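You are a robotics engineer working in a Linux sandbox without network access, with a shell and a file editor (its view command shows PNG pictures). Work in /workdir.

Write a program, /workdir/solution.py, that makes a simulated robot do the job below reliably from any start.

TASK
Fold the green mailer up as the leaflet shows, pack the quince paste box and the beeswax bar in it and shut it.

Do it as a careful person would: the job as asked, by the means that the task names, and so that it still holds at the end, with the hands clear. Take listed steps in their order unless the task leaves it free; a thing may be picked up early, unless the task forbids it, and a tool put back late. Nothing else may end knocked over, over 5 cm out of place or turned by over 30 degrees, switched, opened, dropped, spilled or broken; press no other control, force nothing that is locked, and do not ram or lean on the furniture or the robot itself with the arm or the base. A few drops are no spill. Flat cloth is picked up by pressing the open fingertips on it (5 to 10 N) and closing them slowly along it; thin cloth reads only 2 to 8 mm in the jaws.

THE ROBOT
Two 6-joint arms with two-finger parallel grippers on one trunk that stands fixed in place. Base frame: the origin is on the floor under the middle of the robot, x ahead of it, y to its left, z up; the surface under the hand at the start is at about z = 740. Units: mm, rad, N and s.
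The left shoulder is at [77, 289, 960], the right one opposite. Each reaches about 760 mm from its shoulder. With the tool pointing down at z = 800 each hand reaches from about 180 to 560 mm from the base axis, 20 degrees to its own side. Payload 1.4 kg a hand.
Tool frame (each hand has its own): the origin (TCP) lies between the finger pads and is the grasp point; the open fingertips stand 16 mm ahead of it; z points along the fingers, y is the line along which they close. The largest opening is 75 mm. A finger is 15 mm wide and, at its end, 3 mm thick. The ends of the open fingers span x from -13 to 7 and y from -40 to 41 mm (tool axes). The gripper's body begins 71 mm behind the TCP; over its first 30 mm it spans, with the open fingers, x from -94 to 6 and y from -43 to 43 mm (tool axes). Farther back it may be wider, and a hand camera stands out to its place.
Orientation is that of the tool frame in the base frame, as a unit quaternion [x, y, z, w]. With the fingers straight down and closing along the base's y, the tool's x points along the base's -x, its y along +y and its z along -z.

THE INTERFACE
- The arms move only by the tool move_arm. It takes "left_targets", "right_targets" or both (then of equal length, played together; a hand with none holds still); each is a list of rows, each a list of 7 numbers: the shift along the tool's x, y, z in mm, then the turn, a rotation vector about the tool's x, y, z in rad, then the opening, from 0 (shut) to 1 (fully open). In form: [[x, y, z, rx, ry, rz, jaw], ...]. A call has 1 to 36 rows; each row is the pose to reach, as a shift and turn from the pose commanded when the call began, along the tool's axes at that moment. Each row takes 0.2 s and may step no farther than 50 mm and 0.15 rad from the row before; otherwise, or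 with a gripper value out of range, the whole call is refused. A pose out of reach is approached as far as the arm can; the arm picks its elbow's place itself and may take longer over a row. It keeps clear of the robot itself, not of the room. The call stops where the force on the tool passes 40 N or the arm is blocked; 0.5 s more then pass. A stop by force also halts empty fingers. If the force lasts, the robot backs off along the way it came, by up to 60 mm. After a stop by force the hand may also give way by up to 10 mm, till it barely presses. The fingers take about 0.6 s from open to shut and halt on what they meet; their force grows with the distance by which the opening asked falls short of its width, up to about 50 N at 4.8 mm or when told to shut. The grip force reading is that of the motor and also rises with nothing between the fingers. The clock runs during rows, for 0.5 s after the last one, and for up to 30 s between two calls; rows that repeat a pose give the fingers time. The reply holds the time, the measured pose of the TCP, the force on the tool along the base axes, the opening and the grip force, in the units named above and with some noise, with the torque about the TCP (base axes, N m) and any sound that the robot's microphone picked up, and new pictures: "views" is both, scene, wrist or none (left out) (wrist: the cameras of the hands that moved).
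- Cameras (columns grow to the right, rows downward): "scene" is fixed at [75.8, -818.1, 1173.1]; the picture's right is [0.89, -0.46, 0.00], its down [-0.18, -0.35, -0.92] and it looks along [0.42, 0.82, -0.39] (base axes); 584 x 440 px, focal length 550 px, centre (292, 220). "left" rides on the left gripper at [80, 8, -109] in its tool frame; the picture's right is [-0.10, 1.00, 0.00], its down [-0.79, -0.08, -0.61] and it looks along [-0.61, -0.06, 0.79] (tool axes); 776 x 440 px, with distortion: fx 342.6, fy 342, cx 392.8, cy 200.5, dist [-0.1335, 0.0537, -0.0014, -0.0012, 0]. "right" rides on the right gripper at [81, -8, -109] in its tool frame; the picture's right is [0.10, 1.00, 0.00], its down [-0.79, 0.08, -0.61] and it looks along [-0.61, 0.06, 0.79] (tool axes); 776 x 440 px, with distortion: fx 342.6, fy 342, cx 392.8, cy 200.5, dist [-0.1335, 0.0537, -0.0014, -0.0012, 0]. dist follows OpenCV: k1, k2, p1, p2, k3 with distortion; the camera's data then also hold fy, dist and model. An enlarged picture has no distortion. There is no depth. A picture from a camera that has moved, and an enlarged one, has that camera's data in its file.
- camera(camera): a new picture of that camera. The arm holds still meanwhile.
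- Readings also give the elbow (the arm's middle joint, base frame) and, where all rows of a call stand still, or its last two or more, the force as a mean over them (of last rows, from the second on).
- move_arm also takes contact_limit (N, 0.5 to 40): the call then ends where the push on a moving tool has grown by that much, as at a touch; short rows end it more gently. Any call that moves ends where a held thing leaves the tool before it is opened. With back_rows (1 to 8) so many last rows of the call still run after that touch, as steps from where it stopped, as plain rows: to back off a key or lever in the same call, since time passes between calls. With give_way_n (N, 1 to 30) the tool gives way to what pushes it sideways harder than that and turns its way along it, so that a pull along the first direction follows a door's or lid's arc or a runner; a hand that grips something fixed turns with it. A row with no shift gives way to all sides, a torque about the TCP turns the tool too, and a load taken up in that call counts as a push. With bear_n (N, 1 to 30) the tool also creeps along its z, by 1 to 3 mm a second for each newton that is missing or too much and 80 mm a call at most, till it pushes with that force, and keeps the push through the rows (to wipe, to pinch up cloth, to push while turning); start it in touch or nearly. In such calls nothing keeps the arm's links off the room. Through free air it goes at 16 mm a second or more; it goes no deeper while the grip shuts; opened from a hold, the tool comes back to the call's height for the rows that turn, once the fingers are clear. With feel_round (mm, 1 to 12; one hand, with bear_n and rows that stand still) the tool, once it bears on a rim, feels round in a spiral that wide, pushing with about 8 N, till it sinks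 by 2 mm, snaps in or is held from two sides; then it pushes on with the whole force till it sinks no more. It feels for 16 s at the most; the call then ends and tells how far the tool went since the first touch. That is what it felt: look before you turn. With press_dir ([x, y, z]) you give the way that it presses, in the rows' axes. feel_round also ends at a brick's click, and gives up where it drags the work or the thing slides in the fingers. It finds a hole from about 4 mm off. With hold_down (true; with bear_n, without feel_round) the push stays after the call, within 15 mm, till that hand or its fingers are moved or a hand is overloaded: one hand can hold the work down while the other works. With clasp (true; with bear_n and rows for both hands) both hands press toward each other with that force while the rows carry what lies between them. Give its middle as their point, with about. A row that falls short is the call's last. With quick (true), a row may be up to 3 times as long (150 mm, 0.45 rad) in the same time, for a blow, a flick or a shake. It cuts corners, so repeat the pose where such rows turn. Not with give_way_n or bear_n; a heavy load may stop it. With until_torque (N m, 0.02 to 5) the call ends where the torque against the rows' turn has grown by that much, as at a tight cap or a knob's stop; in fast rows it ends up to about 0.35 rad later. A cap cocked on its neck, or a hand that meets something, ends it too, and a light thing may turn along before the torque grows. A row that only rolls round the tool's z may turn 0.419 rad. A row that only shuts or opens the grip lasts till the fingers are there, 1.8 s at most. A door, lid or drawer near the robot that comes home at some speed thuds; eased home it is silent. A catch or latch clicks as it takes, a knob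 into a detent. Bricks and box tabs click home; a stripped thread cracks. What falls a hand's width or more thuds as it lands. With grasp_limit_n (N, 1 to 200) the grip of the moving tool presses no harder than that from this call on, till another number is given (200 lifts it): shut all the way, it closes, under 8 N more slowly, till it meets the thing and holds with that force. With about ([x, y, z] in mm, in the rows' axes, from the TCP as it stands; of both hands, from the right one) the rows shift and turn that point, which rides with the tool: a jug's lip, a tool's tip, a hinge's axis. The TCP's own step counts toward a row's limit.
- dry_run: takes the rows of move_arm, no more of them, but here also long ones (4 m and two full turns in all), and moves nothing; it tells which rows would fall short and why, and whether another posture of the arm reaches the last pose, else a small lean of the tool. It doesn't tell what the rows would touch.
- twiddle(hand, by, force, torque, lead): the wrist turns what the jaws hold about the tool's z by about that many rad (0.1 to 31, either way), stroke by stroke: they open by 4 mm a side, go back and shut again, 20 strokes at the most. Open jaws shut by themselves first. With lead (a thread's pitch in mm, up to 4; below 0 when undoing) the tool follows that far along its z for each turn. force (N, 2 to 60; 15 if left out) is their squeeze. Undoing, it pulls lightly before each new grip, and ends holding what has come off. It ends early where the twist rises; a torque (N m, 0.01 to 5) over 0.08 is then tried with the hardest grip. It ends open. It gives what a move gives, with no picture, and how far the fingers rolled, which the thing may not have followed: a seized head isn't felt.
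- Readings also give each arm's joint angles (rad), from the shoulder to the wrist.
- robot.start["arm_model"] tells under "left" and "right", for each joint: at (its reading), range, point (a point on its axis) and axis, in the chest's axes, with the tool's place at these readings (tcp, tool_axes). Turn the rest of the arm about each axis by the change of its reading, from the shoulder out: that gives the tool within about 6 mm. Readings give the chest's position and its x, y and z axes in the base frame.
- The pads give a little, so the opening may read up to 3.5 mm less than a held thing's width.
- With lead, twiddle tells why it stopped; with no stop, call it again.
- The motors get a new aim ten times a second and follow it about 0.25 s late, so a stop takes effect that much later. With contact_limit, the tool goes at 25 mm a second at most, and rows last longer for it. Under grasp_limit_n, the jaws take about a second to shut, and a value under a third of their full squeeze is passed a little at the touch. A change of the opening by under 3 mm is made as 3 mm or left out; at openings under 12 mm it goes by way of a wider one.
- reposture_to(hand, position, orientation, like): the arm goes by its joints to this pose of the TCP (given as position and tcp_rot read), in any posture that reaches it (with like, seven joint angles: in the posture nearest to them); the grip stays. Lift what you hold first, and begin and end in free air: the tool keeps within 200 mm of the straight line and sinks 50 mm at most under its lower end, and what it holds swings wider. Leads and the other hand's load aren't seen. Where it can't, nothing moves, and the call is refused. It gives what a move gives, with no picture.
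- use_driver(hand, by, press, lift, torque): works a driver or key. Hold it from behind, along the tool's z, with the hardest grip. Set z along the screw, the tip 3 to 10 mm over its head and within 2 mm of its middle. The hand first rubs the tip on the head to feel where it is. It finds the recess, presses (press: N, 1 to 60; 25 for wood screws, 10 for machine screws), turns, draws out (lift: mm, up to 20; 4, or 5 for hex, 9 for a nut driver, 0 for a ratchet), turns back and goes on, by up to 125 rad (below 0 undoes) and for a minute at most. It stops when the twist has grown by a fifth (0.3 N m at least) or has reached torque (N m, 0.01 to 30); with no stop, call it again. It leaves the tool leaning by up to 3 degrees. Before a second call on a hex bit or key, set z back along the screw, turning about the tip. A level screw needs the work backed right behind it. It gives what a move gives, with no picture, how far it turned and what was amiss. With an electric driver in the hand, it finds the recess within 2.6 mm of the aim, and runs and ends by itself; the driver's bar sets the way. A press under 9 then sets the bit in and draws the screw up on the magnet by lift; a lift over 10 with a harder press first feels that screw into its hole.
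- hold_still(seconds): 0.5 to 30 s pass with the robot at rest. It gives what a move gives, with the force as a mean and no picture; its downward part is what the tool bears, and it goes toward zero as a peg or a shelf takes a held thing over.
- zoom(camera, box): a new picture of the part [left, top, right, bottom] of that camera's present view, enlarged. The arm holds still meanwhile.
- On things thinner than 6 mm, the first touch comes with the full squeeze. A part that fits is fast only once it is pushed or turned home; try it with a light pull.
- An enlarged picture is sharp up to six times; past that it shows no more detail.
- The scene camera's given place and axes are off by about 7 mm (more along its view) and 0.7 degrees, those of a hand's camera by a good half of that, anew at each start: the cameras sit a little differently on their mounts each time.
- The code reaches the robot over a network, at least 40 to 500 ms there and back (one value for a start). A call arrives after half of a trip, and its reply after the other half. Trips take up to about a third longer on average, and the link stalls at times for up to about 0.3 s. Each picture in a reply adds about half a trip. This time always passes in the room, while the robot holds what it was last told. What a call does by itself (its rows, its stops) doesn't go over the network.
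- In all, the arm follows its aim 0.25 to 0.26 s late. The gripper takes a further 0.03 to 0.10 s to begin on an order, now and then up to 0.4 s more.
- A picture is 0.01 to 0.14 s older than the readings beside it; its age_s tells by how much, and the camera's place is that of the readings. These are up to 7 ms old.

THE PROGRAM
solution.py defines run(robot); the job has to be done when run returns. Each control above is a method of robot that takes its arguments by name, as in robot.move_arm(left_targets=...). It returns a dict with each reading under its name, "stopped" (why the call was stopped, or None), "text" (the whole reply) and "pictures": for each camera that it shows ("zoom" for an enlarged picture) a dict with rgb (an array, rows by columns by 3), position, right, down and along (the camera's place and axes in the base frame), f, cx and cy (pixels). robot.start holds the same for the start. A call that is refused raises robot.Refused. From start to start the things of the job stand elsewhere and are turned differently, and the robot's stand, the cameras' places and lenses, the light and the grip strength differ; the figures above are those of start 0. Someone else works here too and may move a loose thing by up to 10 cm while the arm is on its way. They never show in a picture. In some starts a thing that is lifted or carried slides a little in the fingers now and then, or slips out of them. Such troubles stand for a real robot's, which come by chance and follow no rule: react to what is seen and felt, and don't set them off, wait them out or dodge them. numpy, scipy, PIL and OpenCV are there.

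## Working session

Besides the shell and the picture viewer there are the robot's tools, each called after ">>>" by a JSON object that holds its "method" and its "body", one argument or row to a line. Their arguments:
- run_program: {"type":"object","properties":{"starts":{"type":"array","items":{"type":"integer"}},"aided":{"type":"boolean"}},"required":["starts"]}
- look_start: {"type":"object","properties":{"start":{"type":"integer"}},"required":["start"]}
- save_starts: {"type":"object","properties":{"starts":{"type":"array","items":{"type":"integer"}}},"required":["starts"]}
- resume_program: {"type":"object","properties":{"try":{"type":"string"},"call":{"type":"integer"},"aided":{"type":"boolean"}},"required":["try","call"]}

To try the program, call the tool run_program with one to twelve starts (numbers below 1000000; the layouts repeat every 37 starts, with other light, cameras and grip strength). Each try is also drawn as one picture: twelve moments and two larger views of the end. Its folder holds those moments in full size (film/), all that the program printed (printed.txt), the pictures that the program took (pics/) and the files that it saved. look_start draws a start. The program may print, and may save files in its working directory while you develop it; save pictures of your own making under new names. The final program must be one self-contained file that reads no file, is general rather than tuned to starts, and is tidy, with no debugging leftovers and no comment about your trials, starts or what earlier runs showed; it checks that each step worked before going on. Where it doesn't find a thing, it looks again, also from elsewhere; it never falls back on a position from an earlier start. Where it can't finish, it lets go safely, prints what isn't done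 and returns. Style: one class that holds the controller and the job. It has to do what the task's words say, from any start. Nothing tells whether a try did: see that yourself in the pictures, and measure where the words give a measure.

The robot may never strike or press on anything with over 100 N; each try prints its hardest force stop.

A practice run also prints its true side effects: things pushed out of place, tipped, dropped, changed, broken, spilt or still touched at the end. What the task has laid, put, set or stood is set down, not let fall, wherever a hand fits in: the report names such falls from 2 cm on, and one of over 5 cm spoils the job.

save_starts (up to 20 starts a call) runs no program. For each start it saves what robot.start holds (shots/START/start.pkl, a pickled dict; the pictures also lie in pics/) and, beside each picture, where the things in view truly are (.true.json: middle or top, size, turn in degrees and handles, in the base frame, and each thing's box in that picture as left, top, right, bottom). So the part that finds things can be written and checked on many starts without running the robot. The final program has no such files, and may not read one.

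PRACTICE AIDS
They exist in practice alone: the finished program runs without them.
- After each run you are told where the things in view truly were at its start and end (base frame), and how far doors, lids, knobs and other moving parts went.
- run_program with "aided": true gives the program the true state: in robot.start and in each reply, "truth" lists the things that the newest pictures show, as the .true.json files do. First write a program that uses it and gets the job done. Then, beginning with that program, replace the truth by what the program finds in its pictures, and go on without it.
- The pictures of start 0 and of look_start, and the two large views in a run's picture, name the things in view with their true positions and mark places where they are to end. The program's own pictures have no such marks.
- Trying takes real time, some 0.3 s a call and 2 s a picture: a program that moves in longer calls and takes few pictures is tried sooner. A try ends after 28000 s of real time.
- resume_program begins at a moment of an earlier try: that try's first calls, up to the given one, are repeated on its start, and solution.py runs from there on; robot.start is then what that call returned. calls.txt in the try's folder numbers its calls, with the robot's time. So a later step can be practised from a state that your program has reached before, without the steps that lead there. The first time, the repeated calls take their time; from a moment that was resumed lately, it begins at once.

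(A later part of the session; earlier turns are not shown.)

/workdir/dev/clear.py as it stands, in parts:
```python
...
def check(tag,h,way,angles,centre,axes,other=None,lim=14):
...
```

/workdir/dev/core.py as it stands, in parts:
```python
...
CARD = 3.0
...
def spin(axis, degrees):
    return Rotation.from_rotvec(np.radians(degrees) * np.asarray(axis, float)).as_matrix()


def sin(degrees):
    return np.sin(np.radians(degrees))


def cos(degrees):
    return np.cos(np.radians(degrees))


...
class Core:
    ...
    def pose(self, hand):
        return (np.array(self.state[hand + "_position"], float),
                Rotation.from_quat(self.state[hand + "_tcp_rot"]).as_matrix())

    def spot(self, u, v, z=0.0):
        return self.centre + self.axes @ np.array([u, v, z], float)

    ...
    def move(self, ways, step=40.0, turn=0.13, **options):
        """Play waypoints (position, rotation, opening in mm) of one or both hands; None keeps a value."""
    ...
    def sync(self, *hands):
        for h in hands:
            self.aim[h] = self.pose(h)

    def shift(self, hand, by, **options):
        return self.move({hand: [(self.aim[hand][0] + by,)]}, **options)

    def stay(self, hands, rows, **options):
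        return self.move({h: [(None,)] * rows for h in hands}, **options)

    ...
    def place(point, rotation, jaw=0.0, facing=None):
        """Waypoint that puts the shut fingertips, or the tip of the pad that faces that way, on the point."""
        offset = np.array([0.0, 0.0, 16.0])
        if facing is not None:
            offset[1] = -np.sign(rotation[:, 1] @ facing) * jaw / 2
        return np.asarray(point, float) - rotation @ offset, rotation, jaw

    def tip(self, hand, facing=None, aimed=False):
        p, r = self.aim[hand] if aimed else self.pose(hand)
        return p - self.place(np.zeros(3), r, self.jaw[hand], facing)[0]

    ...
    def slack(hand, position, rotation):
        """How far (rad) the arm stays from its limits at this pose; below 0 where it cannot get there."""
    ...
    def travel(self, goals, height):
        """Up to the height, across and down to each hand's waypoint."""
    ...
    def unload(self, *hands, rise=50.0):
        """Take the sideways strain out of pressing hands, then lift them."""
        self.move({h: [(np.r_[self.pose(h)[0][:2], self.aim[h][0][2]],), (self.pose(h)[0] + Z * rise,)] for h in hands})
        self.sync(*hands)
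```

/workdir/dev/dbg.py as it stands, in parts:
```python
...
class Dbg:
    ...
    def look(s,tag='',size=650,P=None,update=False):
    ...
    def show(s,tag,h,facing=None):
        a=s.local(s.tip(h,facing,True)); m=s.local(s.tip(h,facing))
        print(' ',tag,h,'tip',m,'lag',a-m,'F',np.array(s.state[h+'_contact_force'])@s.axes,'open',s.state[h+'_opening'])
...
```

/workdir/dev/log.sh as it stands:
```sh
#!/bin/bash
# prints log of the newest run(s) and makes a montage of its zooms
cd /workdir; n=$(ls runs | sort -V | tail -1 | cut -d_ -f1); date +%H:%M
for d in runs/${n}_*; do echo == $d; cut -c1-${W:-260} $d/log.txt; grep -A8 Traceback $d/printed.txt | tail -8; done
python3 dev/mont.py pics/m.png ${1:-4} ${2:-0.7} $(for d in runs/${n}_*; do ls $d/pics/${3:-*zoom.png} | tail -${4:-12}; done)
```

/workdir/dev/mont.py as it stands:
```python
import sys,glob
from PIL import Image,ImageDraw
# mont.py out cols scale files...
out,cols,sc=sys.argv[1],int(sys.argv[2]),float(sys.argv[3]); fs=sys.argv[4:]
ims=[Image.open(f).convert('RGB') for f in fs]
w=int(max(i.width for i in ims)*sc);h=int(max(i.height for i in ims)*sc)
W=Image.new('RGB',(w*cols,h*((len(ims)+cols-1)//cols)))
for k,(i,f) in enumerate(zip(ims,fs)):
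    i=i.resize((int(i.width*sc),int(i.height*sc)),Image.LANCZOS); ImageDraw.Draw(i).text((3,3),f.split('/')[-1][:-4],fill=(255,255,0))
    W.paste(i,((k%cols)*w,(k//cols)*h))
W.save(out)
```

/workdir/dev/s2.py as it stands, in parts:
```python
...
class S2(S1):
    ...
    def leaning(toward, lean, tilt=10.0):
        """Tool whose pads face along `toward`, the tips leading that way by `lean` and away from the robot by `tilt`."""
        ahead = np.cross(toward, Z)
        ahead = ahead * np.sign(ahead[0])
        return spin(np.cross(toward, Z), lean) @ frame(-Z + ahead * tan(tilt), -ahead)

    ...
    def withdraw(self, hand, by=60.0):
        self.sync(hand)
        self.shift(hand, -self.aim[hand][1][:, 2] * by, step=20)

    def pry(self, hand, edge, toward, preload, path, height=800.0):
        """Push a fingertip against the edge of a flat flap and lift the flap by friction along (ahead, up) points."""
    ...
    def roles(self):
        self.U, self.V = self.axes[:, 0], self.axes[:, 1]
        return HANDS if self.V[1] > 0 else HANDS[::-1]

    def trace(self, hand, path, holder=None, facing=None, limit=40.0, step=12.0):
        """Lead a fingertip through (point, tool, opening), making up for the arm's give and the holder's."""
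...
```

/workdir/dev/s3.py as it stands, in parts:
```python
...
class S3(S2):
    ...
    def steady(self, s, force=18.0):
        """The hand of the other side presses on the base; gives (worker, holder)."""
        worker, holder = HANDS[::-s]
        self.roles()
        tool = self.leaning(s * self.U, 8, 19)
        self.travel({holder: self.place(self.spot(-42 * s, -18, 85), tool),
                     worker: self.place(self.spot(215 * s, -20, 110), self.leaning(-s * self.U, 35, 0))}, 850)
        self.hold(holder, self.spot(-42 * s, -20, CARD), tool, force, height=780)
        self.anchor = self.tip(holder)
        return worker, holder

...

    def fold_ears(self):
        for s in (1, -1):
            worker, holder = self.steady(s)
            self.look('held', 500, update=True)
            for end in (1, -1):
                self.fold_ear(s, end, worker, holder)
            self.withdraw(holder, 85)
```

View /workdir/pics/m.png

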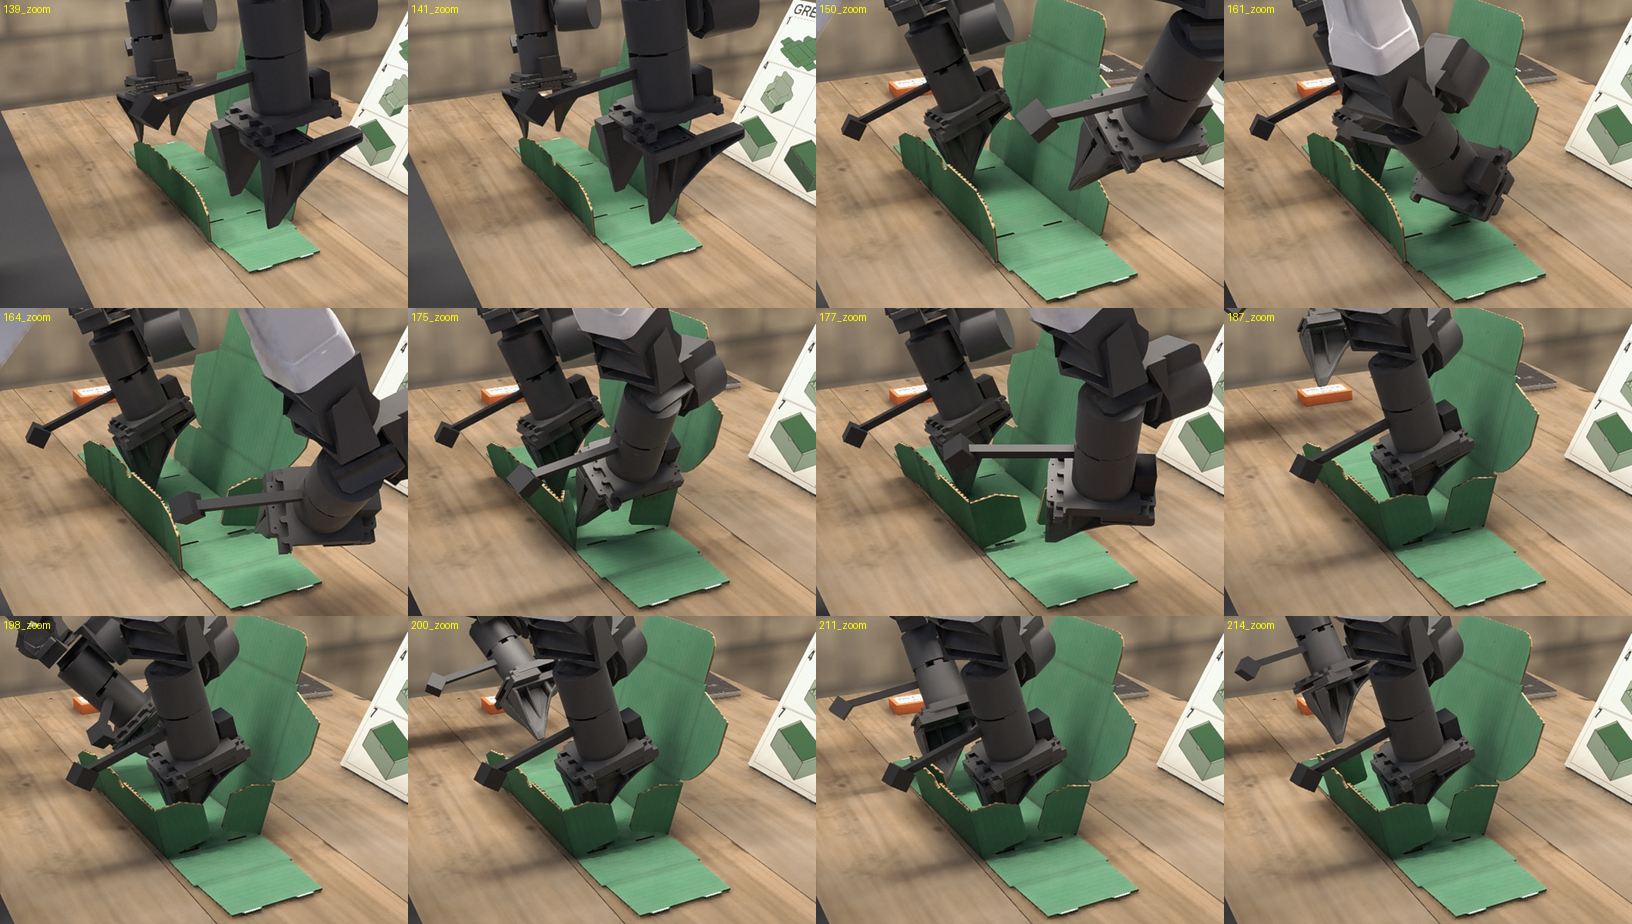

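```bash
cd /workdir
cat > dev/s4.py <<'E'
from s3 import *
class S4(S3):
    def side_path(self, s, v=-10):
        inward = -s * self.U
        raising = [(self.spot(s * (98 + 107 * cos(a)), v, 1 + 107 * sin(a)), self.leaning(inward, np.interp(a, (30, 90), (45, 30)), np.interp(a, (20, 90), (5, 18))), 0)
                   for a in (3, 15, 35, 55, 75, 90)]
        rolling = [(self.spot(s * u, v, z), self.leaning(inward, lean, 18), jaw) for u, z, lean, jaw in (
            (84, 108, 28, 70), (66, 98, 26, 70), (55, 82, 25, 70), (53, 66, 24, 62), (57, 48, 18, 46), (70, 34, 9, 31), (82, 28, 4, 18))]
        return raising, rolling

    def fold_side(self, s):
        worker, holder = self.steady(s, 26)
        inward = -s * self.U
        self.pry(worker, self.spot(232 * s, -10), inward, 38, [(0, 0), (0, 35), (6, 62), (16, 80)])
        self.look('side rest', 600, update=True)
        self.anchor = self.tip(holder)
        raising, rolling = self.side_path(s)
        tool = raising[0][1]
        self.move({worker: [self.place(self.spot(275 * s, -10, z), tool) for z in (70, 12)]})
        self.sync(worker)
        self.trace(worker, [(self.spot(250 * s, -10, 8), tool, 0)] + raising, holder, step=20)
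        self.look('side up', 500)
        for part in (rolling[:2], rolling[2:4], rolling[4:6], rolling[6:]):
            self.trace(worker, part, holder, facing=-inward, limit=25, step=15)
            self.look('roll', 400, P=self.spot(80 * s, 0, 50))
        self.trace(worker, [(self.spot(95 * s, -10, 28), self.leaning(inward, 0, 18), 0)], holder, limit=15)
        self.stay([worker], 3)
        self.show('pinched', worker); self.look('pinched', 400, P=self.spot(80 * s, 0, 50))
        self.move({worker: [(None, None, 40)]})
        self.withdraw(worker, 70)
        self.look('let go', 400, P=self.spot(80 * s, 0, 50), update=True)
        self.withdraw(holder, 85)
E
python3 - <<'E'
import re
p='/workdir/dev/s3.py'; t=open(p).read()
t=t.replace("self.spot(-42 * s, -18, 85)","self.spot(-50 * s, -12, 85)").replace("self.spot(-42 * s, -20, CARD)","self.spot(-50 * s, -14, CARD)")
open(p,'w').write(t)
E
cat > dev/d_side.py <<'E'
from clear import *
from s4 import S4
c=np.array([425,0,740.]); ax=spin(Z,-90); s=1
j=S4.__new__(S4); j.centre=c; j.axes=ax; j.roles()
base={'front':80,'back':80,'front ear':88,'back ear':88,('outer',-1):90,('rim',-1):90,('inner',-1):90}
hold=('left',j.place(j.spot(-50,-14,3),j.leaning(j.U,8,19)))
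check('holder','left',hold[1],base,c,ax)
ra,ro=j.side_path(1)
check('pry','right',j.place(j.spot(232,-10),j.leaning(-j.U,20,0),60,-j.U),base,c,ax,hold)
for p,a in zip(ra,(15,25,42,58,75,90)): check(f'a{a}','right',j.place(*p),{**base,('outer',1):a},c,ax,hold)
for p,a in zip(ro,(20,45,72,95,120,145,165)): check(f't{a}','right',j.place(*p,j.U),{**base,('outer',1):90,('rim',1):a/2,('inner',1):a/2},c,ax,hold)
E
cd dev; python3 d_side.py | cut -c1-260
```

```text
holder slack 0.90 low 75 maxx 478 f2-base 1@[-47, -21, 1]; body-frontear- 12; body-outer- 10; f1-rim- 8; f1-inner- 9
pry slack 0.91 low 71 maxx 546 f2-inner+ 2@[232, -10, 0]
a15 slack 0.75 low 31 maxx 530 f1-inner+ 1@[223, 2, 36]
a25 slack 0.75 low 53 maxx 530 f1-inner+ 1@[218, -12, 57]
a42 slack 0.77 low 88 maxx 522 f1-inner+ 4@[200, -12, 88]
a58 slack 0.89 low 122 maxx 512 f1-inner+ 2@[168, -22, 110]
a75 slack 1.01 low 145 maxx 499 f1-inner+ 1@[129, -10, 117]
a90 slack 0.96 low 153 maxx 488 f1-inner+ 1@[99, -3, 110]
t20 slack 0.96 low 140 maxx 489 f1-inner+ 1@[83, -10, 113]
t45 slack 0.96 low 133 maxx 488 f1-inner+ 1@[65, -19, 105]
t72 slack 0.96 low 119 maxx 487 f1-inner+ 1@[53, -3, 85]
t95 slack 0.96 low 107 maxx 487 f2-frontear+ 12; f2-outer+ 11; f1-inner+ 1@[54, -3, 68]
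t120 slack 0.96 low 102 maxx 487 f2-frontear+ 4@[100, -17, 32]; f2-outer+ 2@[100, -17, 32]; f2-rim+ 13; f1-inner+ 1@[53, -17, 47]
t145 slack 0.96 low 103 maxx 487 f2-frontear+ 4@[100, -17, 27]; f2-backear+ 13; f2-outer+ 3@[101, -10, 29]; f2-rim+ 8; f1-inner+ 0@[71, -19, 39]
t165 slack 0.96 low 104 maxx 487 f2-frontear+ 3@[100, -17, 25]; f2-backear+ 10; f2-outer+ 2@[100, -18, 28]; f2-rim+ 5@[103, -4, 66]; f1-inner+ 1@[82, -10, 32]
```

```bash
cd /workdir; sed -i 's/-50 \* s, -12/-44 * s, -12/; s/-50 \* s, -14/-44 * s, -14/' dev/s3.py; grep -n "44 \* s" dev/s3.py
cat > solution.py <<'E'
import sys
sys.path.insert(0,'/workdir/dev')
from dbg import *
from s4 import *
class J(Dbg,S4): pass
def run(robot):
    j=J(robot); j.look('start',update=True)
    j.fold_side(1)
E
```

```text
30:        self.travel({holder: self.place(self.spot(-44 * s, -12, 85), tool),
32:        self.hold(holder, self.spot(-44 * s, -14, CARD), tool, force, height=780)
```

>>> {"method": "resume_program", "body": {
  "try": "036_start0",
  "call": 181,
  "aided": true
}}

```text
start 0: the program ran to its end; ended at 278 s after 44 calls; force stops 1, the hardest at 40 N; side effects: farm box right side is still touched; farm box right inner is still touched; picture: runs/037_start0/film.png
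truly, at the start (base frame, mm): green mailer middle [433.0, -103.0, 741.0], turned -14.0 degrees; quince paste box middle [486.0, 309.0, 749.0], turned 53.0 degrees; green mailer inside top [434.0, -99.0, 743.0], turned -14.0 degrees; beeswax bar middle [346.0, -350.0, 749.0], turned -18.0 degrees; green mailer left lid wing middle [371.0, 101.0, 741.0], turned to 0.0 degrees (shut 90.0, open 0.0); green mailer left back ear middle [338.0, 14.0, 741.0], turned to 0.0 degrees (shut 90.0, open 0.0); green mailer left front ear middle [293.0, -161.0, 741.0], turned to -0.0 degrees (shut 90.0, open 0.0); green mailer left outer wall middle [306.0, -71.0, 741.0], turned to -0.0 degrees (shut 90.0, open 0.0); green mailer lid middle [478.0, 73.0, 741.0], turned to -0.0 degrees (shut 90.0, open 0.0); green mailer left wall top middle [272.0, -62.0, 741.0], turned to 0.0 degrees (shut 90.0, open 0.0); green mailer left inner wall middle [237.0, -53.0, 741.0], turned to 0.0 degrees (shut 90.0, open 0.0); green mailer back wall middle [456.0, -14.0, 741.0], turned to -0.0 degrees (shut 90.0, open 0.0); green mailer front wall middle [411.0, -192.0, 741.0], turned to 0.0 degrees (shut 90.0, open 0.0); green mailer tuck flap middle [499.0, 156.0, 741.0], turned to -0.0 degrees (shut 90.0, open 0.0); green mailer right lid wing middle [586.0, 45.0, 741.0], turned to 0.0 degrees (shut 90.0, open 0.0); green mailer right front ear middle [528.0, -221.0, 741.0], turned to -0.0 degrees (shut 90.0, open 0.0)
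truly, at the end (base frame, mm): green mailer middle [434.0, -3.0, 741.0], turned -89.0 degrees; quince paste box middle [488.0, 462.0, 749.0], turned 0.0 degrees; green mailer inside top [438.0, -2.0, 743.0], turned -89.0 degrees; beeswax bar middle [491.0, -454.0, 749.0], turned 1.0 degrees; green mailer right inner wall middle [435.0, -77.0, 788.0], turned to 105.1 degrees (shut 90.0, open 0.0); green mailer right outer wall middle [436.0, -101.0, 774.0], turned to 89.1 degrees (shut 90.0, open 0.0); green mailer right wall top middle [436.0, -100.0, 809.0], turned to 35.7 degrees (shut 90.0, open 0.0); green mailer right front ear middle [396.0, -99.0, 778.0], turned to 89.3 degrees (shut 90.0, open 0.0); green mailer right back ear middle [477.0, -97.0, 778.0], turned to 89.3 degrees (shut 90.0, open 0.0); green mailer left front ear middle [392.0, 92.0, 778.0], turned to 88.9 degrees (shut 90.0, open 0.0); green mailer front wall middle [368.0, -4.0, 773.0], turned to 77.0 degrees (shut 90.0, open 0.0); green mailer left back ear middle [473.0, 96.0, 778.0], turned to 84.5 degrees (shut 90.0, open 0.0); green mailer back wall middle [501.0, -1.0, 773.0], turned to 75.7 degrees (shut 90.0, open 0.0); green mailer left outer wall middle [431.0, 128.0, 742.0], turned to 0.0 degrees (shut 90.0, open 0.0); green mailer right lid wing middle [526.0, -112.0, 861.0], turned to 0.3 degrees (shut 90.0, open 0.0); green mailer lid middle [523.0, -1.0, 860.0], turned to -0.3 degrees (shut 90.0, open 0.0)
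truly, parts that move: green mailer left lid wing turns from 90 (shut) to 0 (open) degrees: 0 at the start, 0 to 0.4 on the way, 0.4 at the end; green mailer left back ear turns from 90 (shut) to 0 (open) degrees: 0 at the start, -1.7 to 150.9 on the way, 84.5 at the end; green mailer left front ear turns from 90 (shut) to 0 (open) degrees: -0 at the start, -7.2 to 157.6 on the way, 88.9 at the end; green mailer left outer wall turns from 90 (shut) to 0 (open) degrees: -0 at the start, -0 to -0 on the way, 0 at the end; green mailer lid turns from 90 (shut) to 0 (open) degrees: -0 at the start, -0.3 to -0 on the way, -0.3 at the end; green mailer left wall top turns from 90 (shut) to 0 (open) degrees: 0 at the start, 0 to 0 on the way, 0 at the end; green mailer left inner wall turns from 90 (shut) to 0 (open) degrees: 0 at the start, 0 to 0 on the way, -0 at the end; green mailer back wall turns from 90 (shut) to 0 (open) degrees: -0 at the start, -0 to 89.2 on the way, 75.7 at the end
```

```bash
cd /workdir; bash dev/log.sh 4 0.7 '*zoom.png' 8; tail -1 runs/037_start0/calls.txt
```

```text
18:08
== runs/037_start0
# start t None box [432.0, -1.0, 741.0] -89.0 0 {'rfe': 86, 'fw': 77, 'lfe': 89, 'lbe': 85, 'rbe': 89, 'bw': 73}
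  hold left tip [-44.  -16.2   0.3] lag [0.  2.2 7.7] F [-4.3 -5.  26.3] open 0.0
  nipped right tip [224.9 -10.9  -0.4] lag [-30.9   0.9   5.4] F [11.4 -0.1  6.7] open 60.8
  up right tip [182.6 -11.1  81.2] lag [-4.6  1.1  8.8] F [ 1.8 -2.8 -1.5] open 59.9
# pried t None box [433.0, -1.0, 741.0] -89.0 0 {'rfe': 86, 'fw': 77, 'lfe': 89, 'lbe': 85, 'rbe': 89, 'row': 21, 'rwt': 32, 'bw': 73, 'riw': 15}
# side rest t None box [433.0, -1.0, 741.0] -89.0 0 {'rfe': 86, 'fw': 77, 'lfe': 89, 'lbe': 85, 'rbe': 89, 'row': 3, 'rwt': 12, 'bw': 73, 'riw': 3}
    at [251, -10, 7] err [0, 0, -1] lag [0, 0, 1] F [2, 4, -2] holder [-43, -17, 0] [-4, -6, 26]
    at [208, -10, 7] err [3, 0, 0] lag [-3, 0, 1] F [6, 4, -1] holder [-43, -17, 0] [-3, -5, 26]
    at [199, -9, 28] err [-2, 1, 0] lag [-1, -1, 1] F [2, 2, -2] holder [-44, -17, 0] [-5, -7, 26]
    at [185, -9, 63] err [-1, 1, 1] lag [-1, -1, 1] F [1, 2, -3] holder [-44, -17, 0] [-4, -7, 26]
    at [162, -10, 89] err [3, -1, 0] lag [-3, -1, 1] F [2, 4, -1] holder [-44, -17, 0] [-5, -7, 26]
    at [123, -11, 106] err [-2, -1, 2] lag [-1, 0, -1] F [1, 4, 0] holder [-43, -17, 0] [-4, -5, 26]
    at [98, -11, 110] err [0, -2, 2] lag [-1, 2, -3] F [1, 1, -3] holder [-43, -17, 0] [-4, -6, 26]
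# side up t None box [433.0, -2.0, 741.0] -89.0 0 {'rfe': 86, 'fw': 77, 'lfe': 89, 'lbe': 85, 'rbe': 89, 'row': 78, 'rwt': 23, 'bw': 73, 'riw': 9}
    at [80, -7, 110] err [-4, 3, 2] lag [3, -1, -5] F [0, -1, 3] holder [-43, -17, 0] [-4, -5, 26]
    at [65, -8, 99] err [-1, 1, 1] lag [4, -2, -7] F [2, -2, 4] holder [-43, -17, 0] [-4, -6, 26]
# roll t None box [433.0, -2.0, 741.0] -89.0 0 {'rfe': 100, 'fw': 77, 'lfe': 89, 'lbe': 85, 'rbe': 98, 'row': 92, 'rwt': 34, 'bw': 73, 'riw': 14}
    at [55, -8, 83] err [0, 1, 1] lag [4, -4, -9] F [1, 0, 5] holder [-43, -17, 0] [-4, -6, 26]
    at [52, -9, 68] err [-1, 1, 2] lag [6, -5, -12] F [3, -2, 6] holder [-43, -17, 0] [-4, -6, 26]
# roll t None box [433.0, -2.0, 741.0] -89.0 0 {'rfe': 114, 'fw': 77, 'lfe': 89, 'lbe': 85, 'rbe': 108, 'row': 95, 'rwt': 51, 'bw': 74, 'riw': 50}
    at [51, -7, 52] err [-6, 3, 4] lag [12, -8, -18] F [3, -2, 14] holder [-43, -17, 0] [-3, -6, 26]
    at [64, -9, 36] err [-7, 1, 2] lag [20, -9, -21] F [3, -4, 27] holder [-43, -16, 0] [-5, -7, 26]
# roll t None box [433.0, -2.0, 741.0] -89.0 0 {'rfe': 90, 'fw': 76, 'lfe': 89, 'lbe': 85, 'rbe': 89, 'row': 90, 'rwt': 32, 'bw': 73, 'riw': 111}
    at [72, -9, 32] err [-11, 1, 4] lag [27, -8, -21] F [2, -5, 28] holder [-43, -16, 0] [-5, -6, 26]
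# roll t None box [433.0, -2.0, 741.0] -89.0 0 {'rfe': 90, 'fw': 76, 'lfe': 89, 'lbe': 85, 'rbe': 89, 'row': 90, 'rwt': 34, 'bw': 74, 'riw': 113}
    at [80, -8, 32] err [-15, 2, 4] lag [27, -5, -13] F [3, -5, 17] holder [-43, -16, 0] [-4, -6, 26]
  pinched right tip [82.2 -6.4 32.3] lag [ 25.1  -6.4 -13. ] F [-0.1 -3.4 16.3] open 28.6
# pinched t None box [433.0, -2.0, 741.0] -89.0 0 {'rfe': 90, 'fw': 77, 'lfe': 89, 'lbe': 85, 'rbe': 89, 'row': 90, 'rwt': 38, 'bw': 75, 'riw': 113}
  !! 276.4 ['stopped in row 2 (left hand): the force on the tool passed its limit at 40 N (the readings are from after the stop); the commanded pose is now the measured one']
# let go t None box [434.0, -3.0, 741.0] -89.0 0 {'rfe': 89, 'fw': 77, 'lfe': 89, 'lbe': 84, 'rbe': 90, 'row': 89, 'rwt': 35, 'bw': 76, 'riw': 106}
225 278.2 s move_arm
```

View /workdir/pics/m.png

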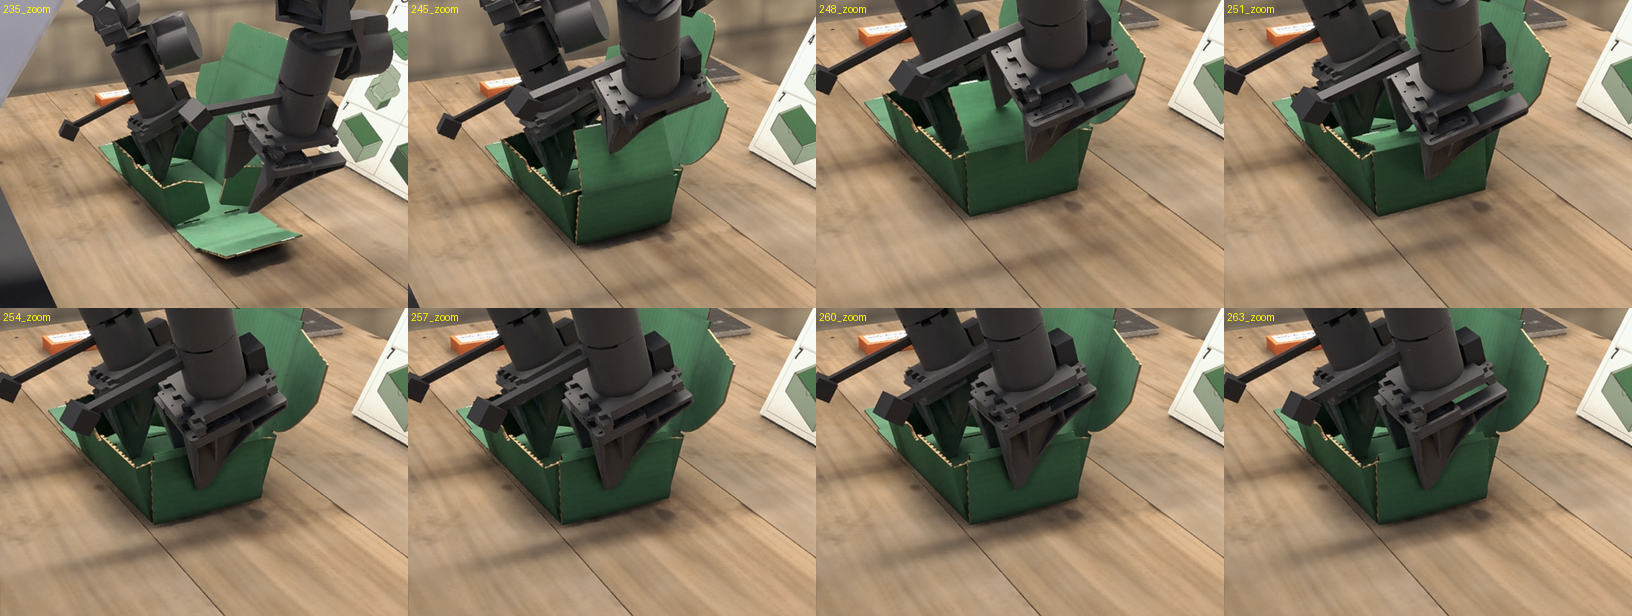

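```bash
cd /workdir
cat > solution.py <<'E'
import sys
sys.path.insert(0,'/workdir/dev')
from dbg import *
from s4 import *
class J(Dbg,S4): pass
def run(robot):
    j=J(robot); j.look('start',update=True)
    w,h=j.steady(1,20)
    tool=j.leaning(j.V,12,0)
    print(tool, j.slack(w,*j.place(j.spot(70,-95,48),tool)[:2]))
    tool=j.leaning(-j.U,20,15)
    j.travel({w:j.place(j.spot(75,-100,90),tool)},850)
    j.trace(w,[(j.spot(75,-100,48),tool,0)],h)
    for secs in (0.5,10):
        j.trace(w,[(j.spot(75,v,48),tool,0) for v in (-78,-70,-64,-60)],h,limit=25)
        robot.hold_still(seconds=secs)
        j.look('pushed',400)
        j.sync(w); j.move({w:[j.place(j.spot(75,-100,48),tool)]},step=10)
        j.look('rest',400)
    j.travel({w:j.place(j.spot(96,26,85),j.leaning(-j.U,15,15))},850)
    j.trace(w,[(j.spot(96,26,z),j.leaning(-j.U,15,15),0) for z in (75,66)],h)
    j.trace(w,[(j.spot(96,v,z),j.leaning(-j.U,15,15),0) for v,z in ((22,62),(16,59),(10,56),(7,54))],h,limit=20)
    j.look('ear pressed',400)
    j.sync(w); j.shift(w,Z*25)
    j.look('rest',400)
E
```

```text
(no output)
```

>>> {"method": "resume_program", "body": {
  "try": "036_start0",
  "call": 181,
  "aided": true
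}}

```text
start 0: the program ran to its end; ended at 275 s after 37 calls; force stops 0; side effects: farm box is still touched; picture: runs/038_start0/film.png
truly, at the start (base frame, mm): green mailer middle [433.0, -103.0, 741.0], turned -14.0 degrees; quince paste box middle [486.0, 309.0, 749.0], turned 53.0 degrees; green mailer inside top [434.0, -99.0, 743.0], turned -14.0 degrees; beeswax bar middle [346.0, -350.0, 749.0], turned -18.0 degrees; green mailer left lid wing middle [371.0, 101.0, 741.0], turned to 0.0 degrees (shut 90.0, open 0.0); green mailer left back ear middle [338.0, 14.0, 741.0], turned to 0.0 degrees (shut 90.0, open 0.0); green mailer left front ear middle [293.0, -161.0, 741.0], turned to -0.0 degrees (shut 90.0, open 0.0); green mailer left outer wall middle [306.0, -71.0, 741.0], turned to -0.0 degrees (shut 90.0, open 0.0); green mailer lid middle [478.0, 73.0, 741.0], turned to -0.0 degrees (shut 90.0, open 0.0); green mailer left wall top middle [272.0, -62.0, 741.0], turned to 0.0 degrees (shut 90.0, open 0.0); green mailer left inner wall middle [237.0, -53.0, 741.0], turned to 0.0 degrees (shut 90.0, open 0.0); green mailer back wall middle [456.0, -14.0, 741.0], turned to -0.0 degrees (shut 90.0, open 0.0); green mailer front wall middle [411.0, -192.0, 741.0], turned to 0.0 degrees (shut 90.0, open 0.0); green mailer tuck flap middle [499.0, 156.0, 741.0], turned to -0.0 degrees (shut 90.0, open 0.0); green mailer right lid wing middle [586.0, 45.0, 741.0], turned to 0.0 degrees (shut 90.0, open 0.0); green mailer right front ear middle [528.0, -221.0, 741.0], turned to -0.0 degrees (shut 90.0, open 0.0)
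truly, at the end (base frame, mm): green mailer middle [435.0, -2.0, 741.0], turned -88.0 degrees; quince paste box middle [488.0, 462.0, 749.0], turned 0.0 degrees; green mailer inside top [439.0, -2.0, 743.0], turned -88.0 degrees; beeswax bar middle [491.0, -454.0, 749.0], turned 1.0 degrees; green mailer left front ear middle [397.0, 92.0, 774.0], turned to 88.9 degrees (shut 90.0, open 0.0); green mailer front wall middle [374.0, -4.0, 774.0], turned to 86.8 degrees (shut 90.0, open 0.0); green mailer right front ear middle [405.0, -100.0, 774.0], turned to 85.8 degrees (shut 90.0, open 0.0); green mailer right back ear middle [482.0, -95.0, 779.0], turned to 88.9 degrees (shut 90.0, open 0.0); green mailer left back ear middle [474.0, 97.0, 779.0], turned to 84.6 degrees (shut 90.0, open 0.0); green mailer left outer wall middle [430.0, 129.0, 742.0], turned to 0.0 degrees (shut 90.0, open 0.0); green mailer right outer wall middle [440.0, -133.0, 742.0], turned to 0.1 degrees (shut 90.0, open 0.0); green mailer right lid wing middle [535.0, -109.0, 859.0], turned to 0.3 degrees (shut 90.0, open 0.0); green mailer back wall middle [504.0, 1.0, 773.0], turned to 72.9 degrees (shut 90.0, open 0.0); green mailer right wall top middle [442.0, -169.0, 742.0], turned to 0.0 degrees (shut 90.0, open 0.0); green mailer left wall top middle [429.0, 165.0, 742.0], turned to 0.0 degrees (shut 90.0, open 0.0); green mailer right inner wall middle [443.0, -204.0, 742.0], turned to -0.0 degrees (shut 90.0, open 0.0)
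truly, parts that move: green mailer left lid wing turns from 90 (shut) to 0 (open) degrees: 0 at the start, 0 to 0.4 on the way, 0.4 at the end; green mailer left back ear turns from 90 (shut) to 0 (open) degrees: 0 at the start, 0 to 84.6 on the way, 84.6 at the end; green mailer left front ear turns from 90 (shut) to 0 (open) degrees: -0 at the start, -0 to 89 on the way, 88.9 at the end; green mailer left outer wall turns from 90 (shut) to 0 (open) degrees: -0 at the start, -0 to -0 on the way, 0 at the end; green mailer lid turns from 90 (shut) to 0 (open) degrees: -0 at the start, -0.4 to -0 on the way, -0.4 at the end; green mailer left wall top turns from 90 (shut) to 0 (open) degrees: 0 at the start, 0 to 0 on the way, 0 at the end; green mailer left inner wall turns from 90 (shut) to 0 (open) degrees: 0 at the start, 0 to 0 on the way, -0 at the end; green mailer back wall turns from 90 (shut) to 0 (open) degrees: -0 at the start, -0 to 72.9 on the way, 72.9 at the end
```

```bash
cd /workdir; bash dev/log.sh 3 0.7 '*zoom.png' 6
```

```text
18:11
== runs/038_start0
# start t None box [432.0, -1.0, 741.0] -89.0 0 {'rfe': 86, 'fw': 77, 'lfe': 89, 'lbe': 85, 'rbe': 89, 'bw': 73}
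  hold left tip [-44.8 -15.4   0.8] lag [0.8 1.4 7.2] F [-5.  -6.1 19.9] open 0.0
[[-0.   1.   0.2]
 [ 1.   0.   0. ]
 [-0.   0.2 -1. ]] -0.1329846542497508
    at [74, -99, 51] err [-1, 1, 3] lag [1, -1, -3] F [0, 0, 2] holder [-45, -15, 1] [-4, -6, 21]
    at [74, -77, 47] err [-2, 1, -1] lag [3, -2, -2] F [1, -3, 1] holder [-45, -15, 1] [-5, -6, 21]
    at [76, -74, 48] err [0, -4, 0] lag [3, 2, -2] F [1, -6, 2] holder [-44, -15, 1] [-5, -5, 18]
    at [77, -72, 48] err [2, -8, 0] lag [2, 10, -2] F [1, -7, 4] holder [-44, -15, 1] [-5, -6, 21]
    at [77, -71, 48] err [2, -11, 0] lag [0, 22, -3] F [2, -9, 11] holder [-44, -14, 1] [-4, -5, 22]
# pushed t None box [434.0, -2.0, 741.0] -88.0 0 {'rfe': 86, 'fw': 92, 'lfe': 89, 'lbe': 85, 'rbe': 89, 'bw': 73}
# rest t None box [435.0, -2.0, 741.0] -88.0 0 {'rfe': 86, 'fw': 88, 'lfe': 89, 'lbe': 85, 'rbe': 89, 'bw': 73}
    at [74, -76, 49] err [-2, 0, 1] lag [2, -25, 3] F [-1, 3, -2] holder [-44, -14, 1] [-4, -6, 20]
    at [76, -70, 50] err [0, -1, 2] lag [2, -23, 2] F [2, -3, 3] holder [-44, -14, 1] [-5, -6, 20]
    at [77, -67, 49] err [1, -5, 1] lag [2, -20, 1] F [1, -5, 6] holder [-43, -14, 1] [-5, -7, 20]
    at [77, -67, 48] err [1, -9, 0] lag [1, -13, 1] F [2, -7, 11] holder [-43, -14, 1] [-4, -5, 21]
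# pushed t None box [435.0, -2.0, 741.0] -88.0 0 {'rfe': 86, 'fw': 92, 'lfe': 89, 'lbe': 85, 'rbe': 89, 'bw': 73}
# rest t None box [435.0, -2.0, 741.0] -88.0 0 {'rfe': 86, 'fw': 87, 'lfe': 89, 'lbe': 85, 'rbe': 89, 'bw': 73}
    at [96, 31, 74] err [-1, 3, -1] lag [1, -3, 1] F [1, -3, 0] holder [-43, -14, 1] [-3, -4, 20]
    at [99, 26, 66] err [1, -2, 0] lag [1, -1, 1] F [1, 1, 2] holder [-43, -14, 1] [-4, -4, 20]
    at [98, 23, 63] err [0, 0, 1] lag [0, -1, 1] F [-1, 2, 1] holder [-43, -14, 1] [-3, -5, 20]
    at [99, 17, 58] err [1, -1, -1] lag [-1, -1, 2] F [0, 3, -1] holder [-43, -14, 1] [-4, -4, 20]
    at [97, 11, 55] err [0, -1, -1] lag [-1, 0, 3] F [1, 0, -2] holder [-43, -14, 1] [-3, -4, 21]
    at [97, 9, 55] err [-1, 1, 1] lag [0, -1, 2] F [-2, 3, -1] holder [-43, -14, 1] [-3, -4, 21]
# ear pressed t None box [435.0, -2.0, 741.0] -88.0 0 {'rfe': 86, 'fw': 87, 'lfe': 89, 'lbe': 85, 'rbe': 89, 'bw': 73}
# rest t None box [435.0, -2.0, 741.0] -88.0 0 {'rfe': 86, 'fw': 87, 'lfe': 89, 'lbe': 85, 'rbe': 89, 'bw': 73}
```

```bash
cd /workdir
python3 - <<'E'
p='/workdir/dev/s3.py'; t=open(p).read()
t=t.replace('''    def fold_ears(self):''','''    def square_path(self, s, end):
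        inward = -s * self.U
        if end < 0:
            tool = spin(Z, -s * 35) @ self.leaning(inward, 25, 5)
            return [(self.spot(s * u, v, z), tool, 0) for u, v, z in ((100, -100, 90), (80, -98, 45), (78, -72, 45), (78, -58, 45))]
        tool = spin(Z, s * 18) @ self.leaning(inward, 52, 0)
        return [(self.spot(s * u, v, z), tool, 0) for u, v, z in ((190, 108, 40), (82, 102, 34), (78, 74, 34), (78, 60, 34))]

    def square_up(self, s, end, worker, holder):
        path = self.square_path(s, end)
        self.move({worker: [self.place(self.spot(190 * s, -20, 45 - 45 * min(end, 0)), path[0][1]), self.place(*path[0])]})
        self.trace(worker, path[1:], holder, limit=14, step=25)
        self.look('squared', 500)
        self.move({worker: [self.place(*p) for p in path[1::-1]] + [self.place(self.spot(190 * s, -20, 45 - 45 * min(end, 0)), path[0][1])]}, step=25)
        self.look('square rest', 500, update=True)
        self.anchor = self.tip(holder)

    def fold_ears(self):''')
open(p,'w').write(t)
p='/workdir/dev/s4.py'; t=open(p).read()
a=t.index("        self.trace(worker, [(self.spot(95 * s, -10, 28)")
t=t[:a]+'''        tool = self.leaning(inward, 0, 18)
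        self.move({worker: [self.place(self.spot(96 * s, -10, 29), tool, 0)] * 4})
        self.show('pinched', worker); self.look('pinched', 400, P=self.spot(80 * s, 0, 50))
        self.move({worker: [(self.pose(worker)[0], None, 40)] * 2})
        self.withdraw(worker, 70)
        self.look('let go', 400, P=self.spot(80 * s, 0, 50), update=True)
'''
t=t.replace("def fold_side(self, s):\n        worker, holder = self.steady(s, 26)\n","def fold_side(self, s, worker, holder):\n").replace("limit=25, step=15","limit=16, step=15")
open(p,'w').write(t)
E
cat > dev/d_sq.py <<'E'
from clear import *
from s4 import S4
for cx in (400,435):
  c=np.array([cx,0,740.]); ax=spin(Z,-90); s=1
  j=S4.__new__(S4); j.centre=c; j.axes=ax; j.roles()
  hold=('left',j.place(j.spot(-44,-14,3),j.leaning(j.U,8,19)))
  for end in (1,-1):
    for p,a in zip(j.square_path(1,end),(73,73,80,92)):
        check(f'{cx} {end} {a}','right',j.place(*p),{'front':a,'back':a,'front ear':88,'back ear':88},c,ax,hold)
E
cd dev; python3 d_sq.py | cut -c1-260
```

```text
400 1 73 slack -0.22 low 53 maxx 630 
400 1 73 slack -0.10 low 47 maxx 624 
400 1 80 slack 0.29 low 47 maxx 650 f1-back 2@[78, 67, 36]; f1-lid 13; f1-backear+ 4@[94, 72, 54]; f1-wing+ 5@[116, 79, 89]
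400 1 92 slack 0.41 low 47 maxx 636 f2-back 1@[92, 57, 38]; f1-lid 14; f1-backear+ 1@[95, 58, 46]; f1-wing+ 7
400 -1 73 slack 0.60 low 144 maxx 364 
400 -1 73 slack 0.15 low 99 maxx 366 f1-front 8; f1-frontear+ 10
400 -1 80 slack 0.22 low 99 maxx 392 f2-front 1@[87, -68, 48]; f2-frontear+ 2@[97, -66, 59]
400 -1 92 slack 0.36 low 99 maxx 406 f1-front 1@[79, -56, 54]; f2-frontear+ 2@[95, -59, 61]
435 1 73 slack -0.51 low 53 maxx 665 
435 1 73 slack -0.39 low 47 maxx 659 
435 1 80 slack -0.16 low 47 maxx 631 f1-back 2@[78, 67, 36]; f1-lid 13; f1-backear+ 4@[94, 72, 54]; f1-wing+ 5@[116, 79, 89]
435 1 92 slack -0.05 low 47 maxx 617 f2-back 1@[92, 57, 38]; f1-lid 14; f1-backear+ 1@[95, 58, 46]; f1-wing+ 7
435 -1 73 slack 0.60 low 144 maxx 400 
435 -1 73 slack 0.31 low 99 maxx 401 f1-front 8; f1-frontear+ 10
435 -1 80 slack 0.57 low 99 maxx 427 f2-front 1@[87, -68, 48]; f2-frontear+ 2@[97, -66, 59]
435 -1 92 slack 0.71 low 99 maxx 442 f1-front 1@[79, -56, 54]; f2-frontear+ 2@[95, -59, 61]
```

```bash
cd /workdir/dev; cat > d_sq2.py <<'E'
from clear import *
from s4 import S4
for cx in (440,):
  c=np.array([cx,0,740.]); ax=spin(Z,-90); s=1
  j=S4.__new__(S4); j.centre=c; j.axes=ax; j.roles()
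  hold=('left',j.place(j.spot(-44,-14,3),j.leaning(j.U,8,19)))
  for yaw,lean in ((5,54),(0,54),(-8,54),(-8,60)):
    tool=spin(Z,yaw)@j.leaning(-j.U,lean,0)
    for (u,v,z),a in zip(((150, 100, 30), (80, 95, 26), (78, 78, 26), (78, 68, 26)),(73,73,78,92)):
        check(f'{cx} {yaw} {lean} {a}','right',j.place(j.spot(u,v,z),tool),{'front':a,'back':a,'front ear':88,'back ear':88},c,ax,hold)
E
python3 d_sq2.py | cut -c1-260
```

```text
440 5 54 73 slack -0.06 low 39 maxx 641 
440 5 54 73 slack 0.07 low 35 maxx 680 f1-wing+ 6
440 5 54 78 slack 0.39 low 35 maxx 663 f1-back 4@[94, 72, 45]; f1-backear+ 4@[94, 72, 45]; f1-wing+ 2@[123, 75, 87]
440 5 54 92 slack 0.51 low 35 maxx 653 f1-back 3@[79, 61, 26]; f2-backear+ 4@[95, 62, 31]; f1-wing+ 9
440 0 54 73 slack 0.25 low 39 maxx 669 
440 0 54 73 slack 0.44 low 35 maxx 668 f1-wing+ 1@[130, 88, 93]
440 0 54 78 slack 0.61 low 35 maxx 651 f1-back 3@[94, 71, 45]; f1-backear+ 2@[96, 71, 48]; body-wing+ 1@[129, 84, 122]
440 0 54 92 slack 0.61 low 35 maxx 641 f1-back 3@[76, 61, 28]; f2-backear+ 3@[94, 61, 31]; f1-wing+ 5
440 -8 54 73 slack 0.61 low 39 maxx 652 
440 -8 54 73 slack 0.64 low 35 maxx 648 f1-back 12; f1-backear+ 12; f1-wing+ 1@[130, 88, 93]
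440 -8 54 78 slack 0.65 low 35 maxx 631 f1-back 1@[95, 69, 48]; f1-backear+ 1@[95, 69, 48]; f1-wing+ 1@[126, 78, 90]
440 -8 54 92 slack 0.65 low 35 maxx 621 f1-back 1@[93, 59, 38]; f1-backear+ 1@[96, 58, 40]; f1-wing+ 2@[121, 55, 87]
440 -8 60 73 slack 0.50 low 29 maxx 651 
440 -8 60 73 slack 0.54 low 25 maxx 646 f1-back 13; f1-backear+ 13; body-wing+ 1@[134, 93, 113]
440 -8 60 78 slack 0.55 low 25 maxx 629 f1-back 1@[94, 69, 44]; f1-backear+ 2@[94, 69, 44]; body-wing+ 1@[140, 84, 117]
440 -8 60 92 slack 0.55 low 25 maxx 619 f1-back 1@[94, 59, 44]; f1-backear+ 1@[94, 59, 44]; f1-wing+ 8
```

```bash
cd /workdir; python3 - <<'E'
p='/workdir/dev/s3.py'; t=open(p).read()
a=t.index("    def square_path"); b=t.index("    def fold_ears")
t=t[:a]+'''    def square_up(self, s, end, worker, holder):
        """Pinch an ear and swing its wall upright, till the ear stands on the base."""
        tool = self.leaning(-s * self.U, 5, 20)
        grip = self.spot(96 * s, 38 * end, 42)
        self.travel({worker: self.place(grip + Z * 45, tool, 40)}, 830)
        self.trace(worker, [(grip + Z * z, tool, 40) for z in (35, 0)], holder, step=20)
        self.move({worker: [(None, None, 0)]}, grasp_limit_n=15)
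        self.show('ear pinched', worker)
        start = self.tip(worker, aimed=True)
        self.move({worker: [self.place(start - self.V * end * 20 * t, spin(self.U, 16 * end * t) @ tool) for t in (0.2, 0.4, 0.6, 0.8, 1, 1, 1, 1)]},
                  bear_n=7, press=-Z)
        self.show('swung', worker); self.look('squared', 500)
        self.move({worker: [(self.pose(worker)[0], None, 0), (None, None, 40)]}, grasp_limit_n=200)
        self.withdraw(worker, 50)
        self.look('square rest', 500, update=True)
        self.anchor = self.tip(holder)

'''+t[b:]
open(p,'w').write(t)
E
cat > solution.py <<'E'
import sys
sys.path.insert(0,'/workdir/dev')
from dbg import *
from s4 import *
class J(Dbg,S4): pass
def run(robot):
    j=J(robot); j.look('start',update=True)
    w,h=j.steady(-1,26)
    for end in (1,-1): j.square_up(-1,end,w,h)
    j.withdraw(h,85)
    w,h=j.steady(1,26)
    j.fold_side(1,w,h)
E
```

```text
(no output)
```

>>> {"method": "resume_program", "body": {
  "try": "036_start0",
  "call": 181,
  "aided": true
}}

```text
start 0: the program ran to its end; ended at 311 s after 68 calls; force stops 2, the hardest at 40 N; side effects: farm box is still touched; picture: runs/039_start0/film.png
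truly, at the start (base frame, mm): green mailer middle [433.0, -103.0, 741.0], turned -14.0 degrees; quince paste box middle [486.0, 309.0, 749.0], turned 53.0 degrees; green mailer inside top [434.0, -99.0, 743.0], turned -14.0 degrees; beeswax bar middle [346.0, -350.0, 749.0], turned -18.0 degrees; green mailer left lid wing middle [371.0, 101.0, 741.0], turned to 0.0 degrees (shut 90.0, open 0.0); green mailer left back ear middle [338.0, 14.0, 741.0], turned to 0.0 degrees (shut 90.0, open 0.0); green mailer left front ear middle [293.0, -161.0, 741.0], turned to -0.0 degrees (shut 90.0, open 0.0); green mailer left outer wall middle [306.0, -71.0, 741.0], turned to -0.0 degrees (shut 90.0, open 0.0); green mailer lid middle [478.0, 73.0, 741.0], turned to -0.0 degrees (shut 90.0, open 0.0); green mailer left wall top middle [272.0, -62.0, 741.0], turned to 0.0 degrees (shut 90.0, open 0.0); green mailer left inner wall middle [237.0, -53.0, 741.0], turned to 0.0 degrees (shut 90.0, open 0.0); green mailer back wall middle [456.0, -14.0, 741.0], turned to -0.0 degrees (shut 90.0, open 0.0); green mailer front wall middle [411.0, -192.0, 741.0], turned to 0.0 degrees (shut 90.0, open 0.0); green mailer tuck flap middle [499.0, 156.0, 741.0], turned to -0.0 degrees (shut 90.0, open 0.0); green mailer right lid wing middle [586.0, 45.0, 741.0], turned to 0.0 degrees (shut 90.0, open 0.0); green mailer right front ear middle [528.0, -221.0, 741.0], turned to -0.0 degrees (shut 90.0, open 0.0)
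truly, at the end (base frame, mm): green mailer middle [435.0, -14.0, 741.0], turned -91.0 degrees; quince paste box middle [488.0, 462.0, 749.0], turned 0.0 degrees; green mailer inside top [439.0, -14.0, 743.0], turned -91.0 degrees; beeswax bar middle [491.0, -454.0, 749.0], turned 1.0 degrees; green mailer left front ear middle [402.0, 83.0, 774.0], turned to 87.3 degrees (shut 90.0, open 0.0); green mailer right inner wall middle [432.0, -127.0, 816.0], turned to 58.6 degrees (shut 90.0, open 0.0); green mailer left back ear middle [475.0, 83.0, 776.0], turned to 84.0 degrees (shut 90.0, open 0.0); green mailer front wall middle [373.0, -13.0, 774.0], turned to 86.1 degrees (shut 90.0, open 0.0); green mailer right front ear middle [397.0, -110.0, 774.0], turned to 85.9 degrees (shut 90.0, open 0.0); green mailer left outer wall middle [438.0, 117.0, 742.0], turned to 0.5 degrees (shut 90.0, open 0.0); green mailer right wall top middle [431.0, -154.0, 795.0], turned to 37.7 degrees (shut 90.0, open 0.0); green mailer right outer wall middle [432.0, -133.0, 767.0], turned to 50.2 degrees (shut 90.0, open 0.0); green mailer back wall middle [498.0, -16.0, 774.0], turned to 81.3 degrees (shut 90.0, open 0.0); green mailer right back ear middle [470.0, -110.0, 776.0], turned to 88.9 degrees (shut 90.0, open 0.0); green mailer left wall top middle [438.0, 153.0, 742.0], turned to 0.0 degrees (shut 90.0, open 0.0); green mailer right lid wing middle [512.0, -127.0, 863.0], turned to 0.3 degrees (shut 90.0, open 0.0)
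truly, parts that move: green mailer left lid wing turns from 90 (shut) to 0 (open) degrees: 0 at the start, 0 to 0.4 on the way, 0.4 at the end; green mailer left back ear turns from 90 (shut) to 0 (open) degrees: 0 at the start, 0 to 88.1 on the way, 84 at the end; green mailer left front ear turns from 90 (shut) to 0 (open) degrees: -0 at the start, -0 to 89 on the way, 87.3 at the end; green mailer left outer wall turns from 90 (shut) to 0 (open) degrees: -0 at the start, -0 to 1.9 on the way, 0.5 at the end; green mailer lid turns from 90 (shut) to 0 (open) degrees: -0 at the start, -3.9 to -0 on the way, -3.5 at the end; green mailer left wall top turns from 90 (shut) to 0 (open) degrees: 0 at the start, 0 to 0 on the way, 0 at the end; green mailer left inner wall turns from 90 (shut) to 0 (open) degrees: 0 at the start, 0 to 0 on the way, -0 at the end; green mailer back wall turns from 90 (shut) to 0 (open) degrees: -0 at the start, -0 to 90.7 on the way, 81.3 at the end
```

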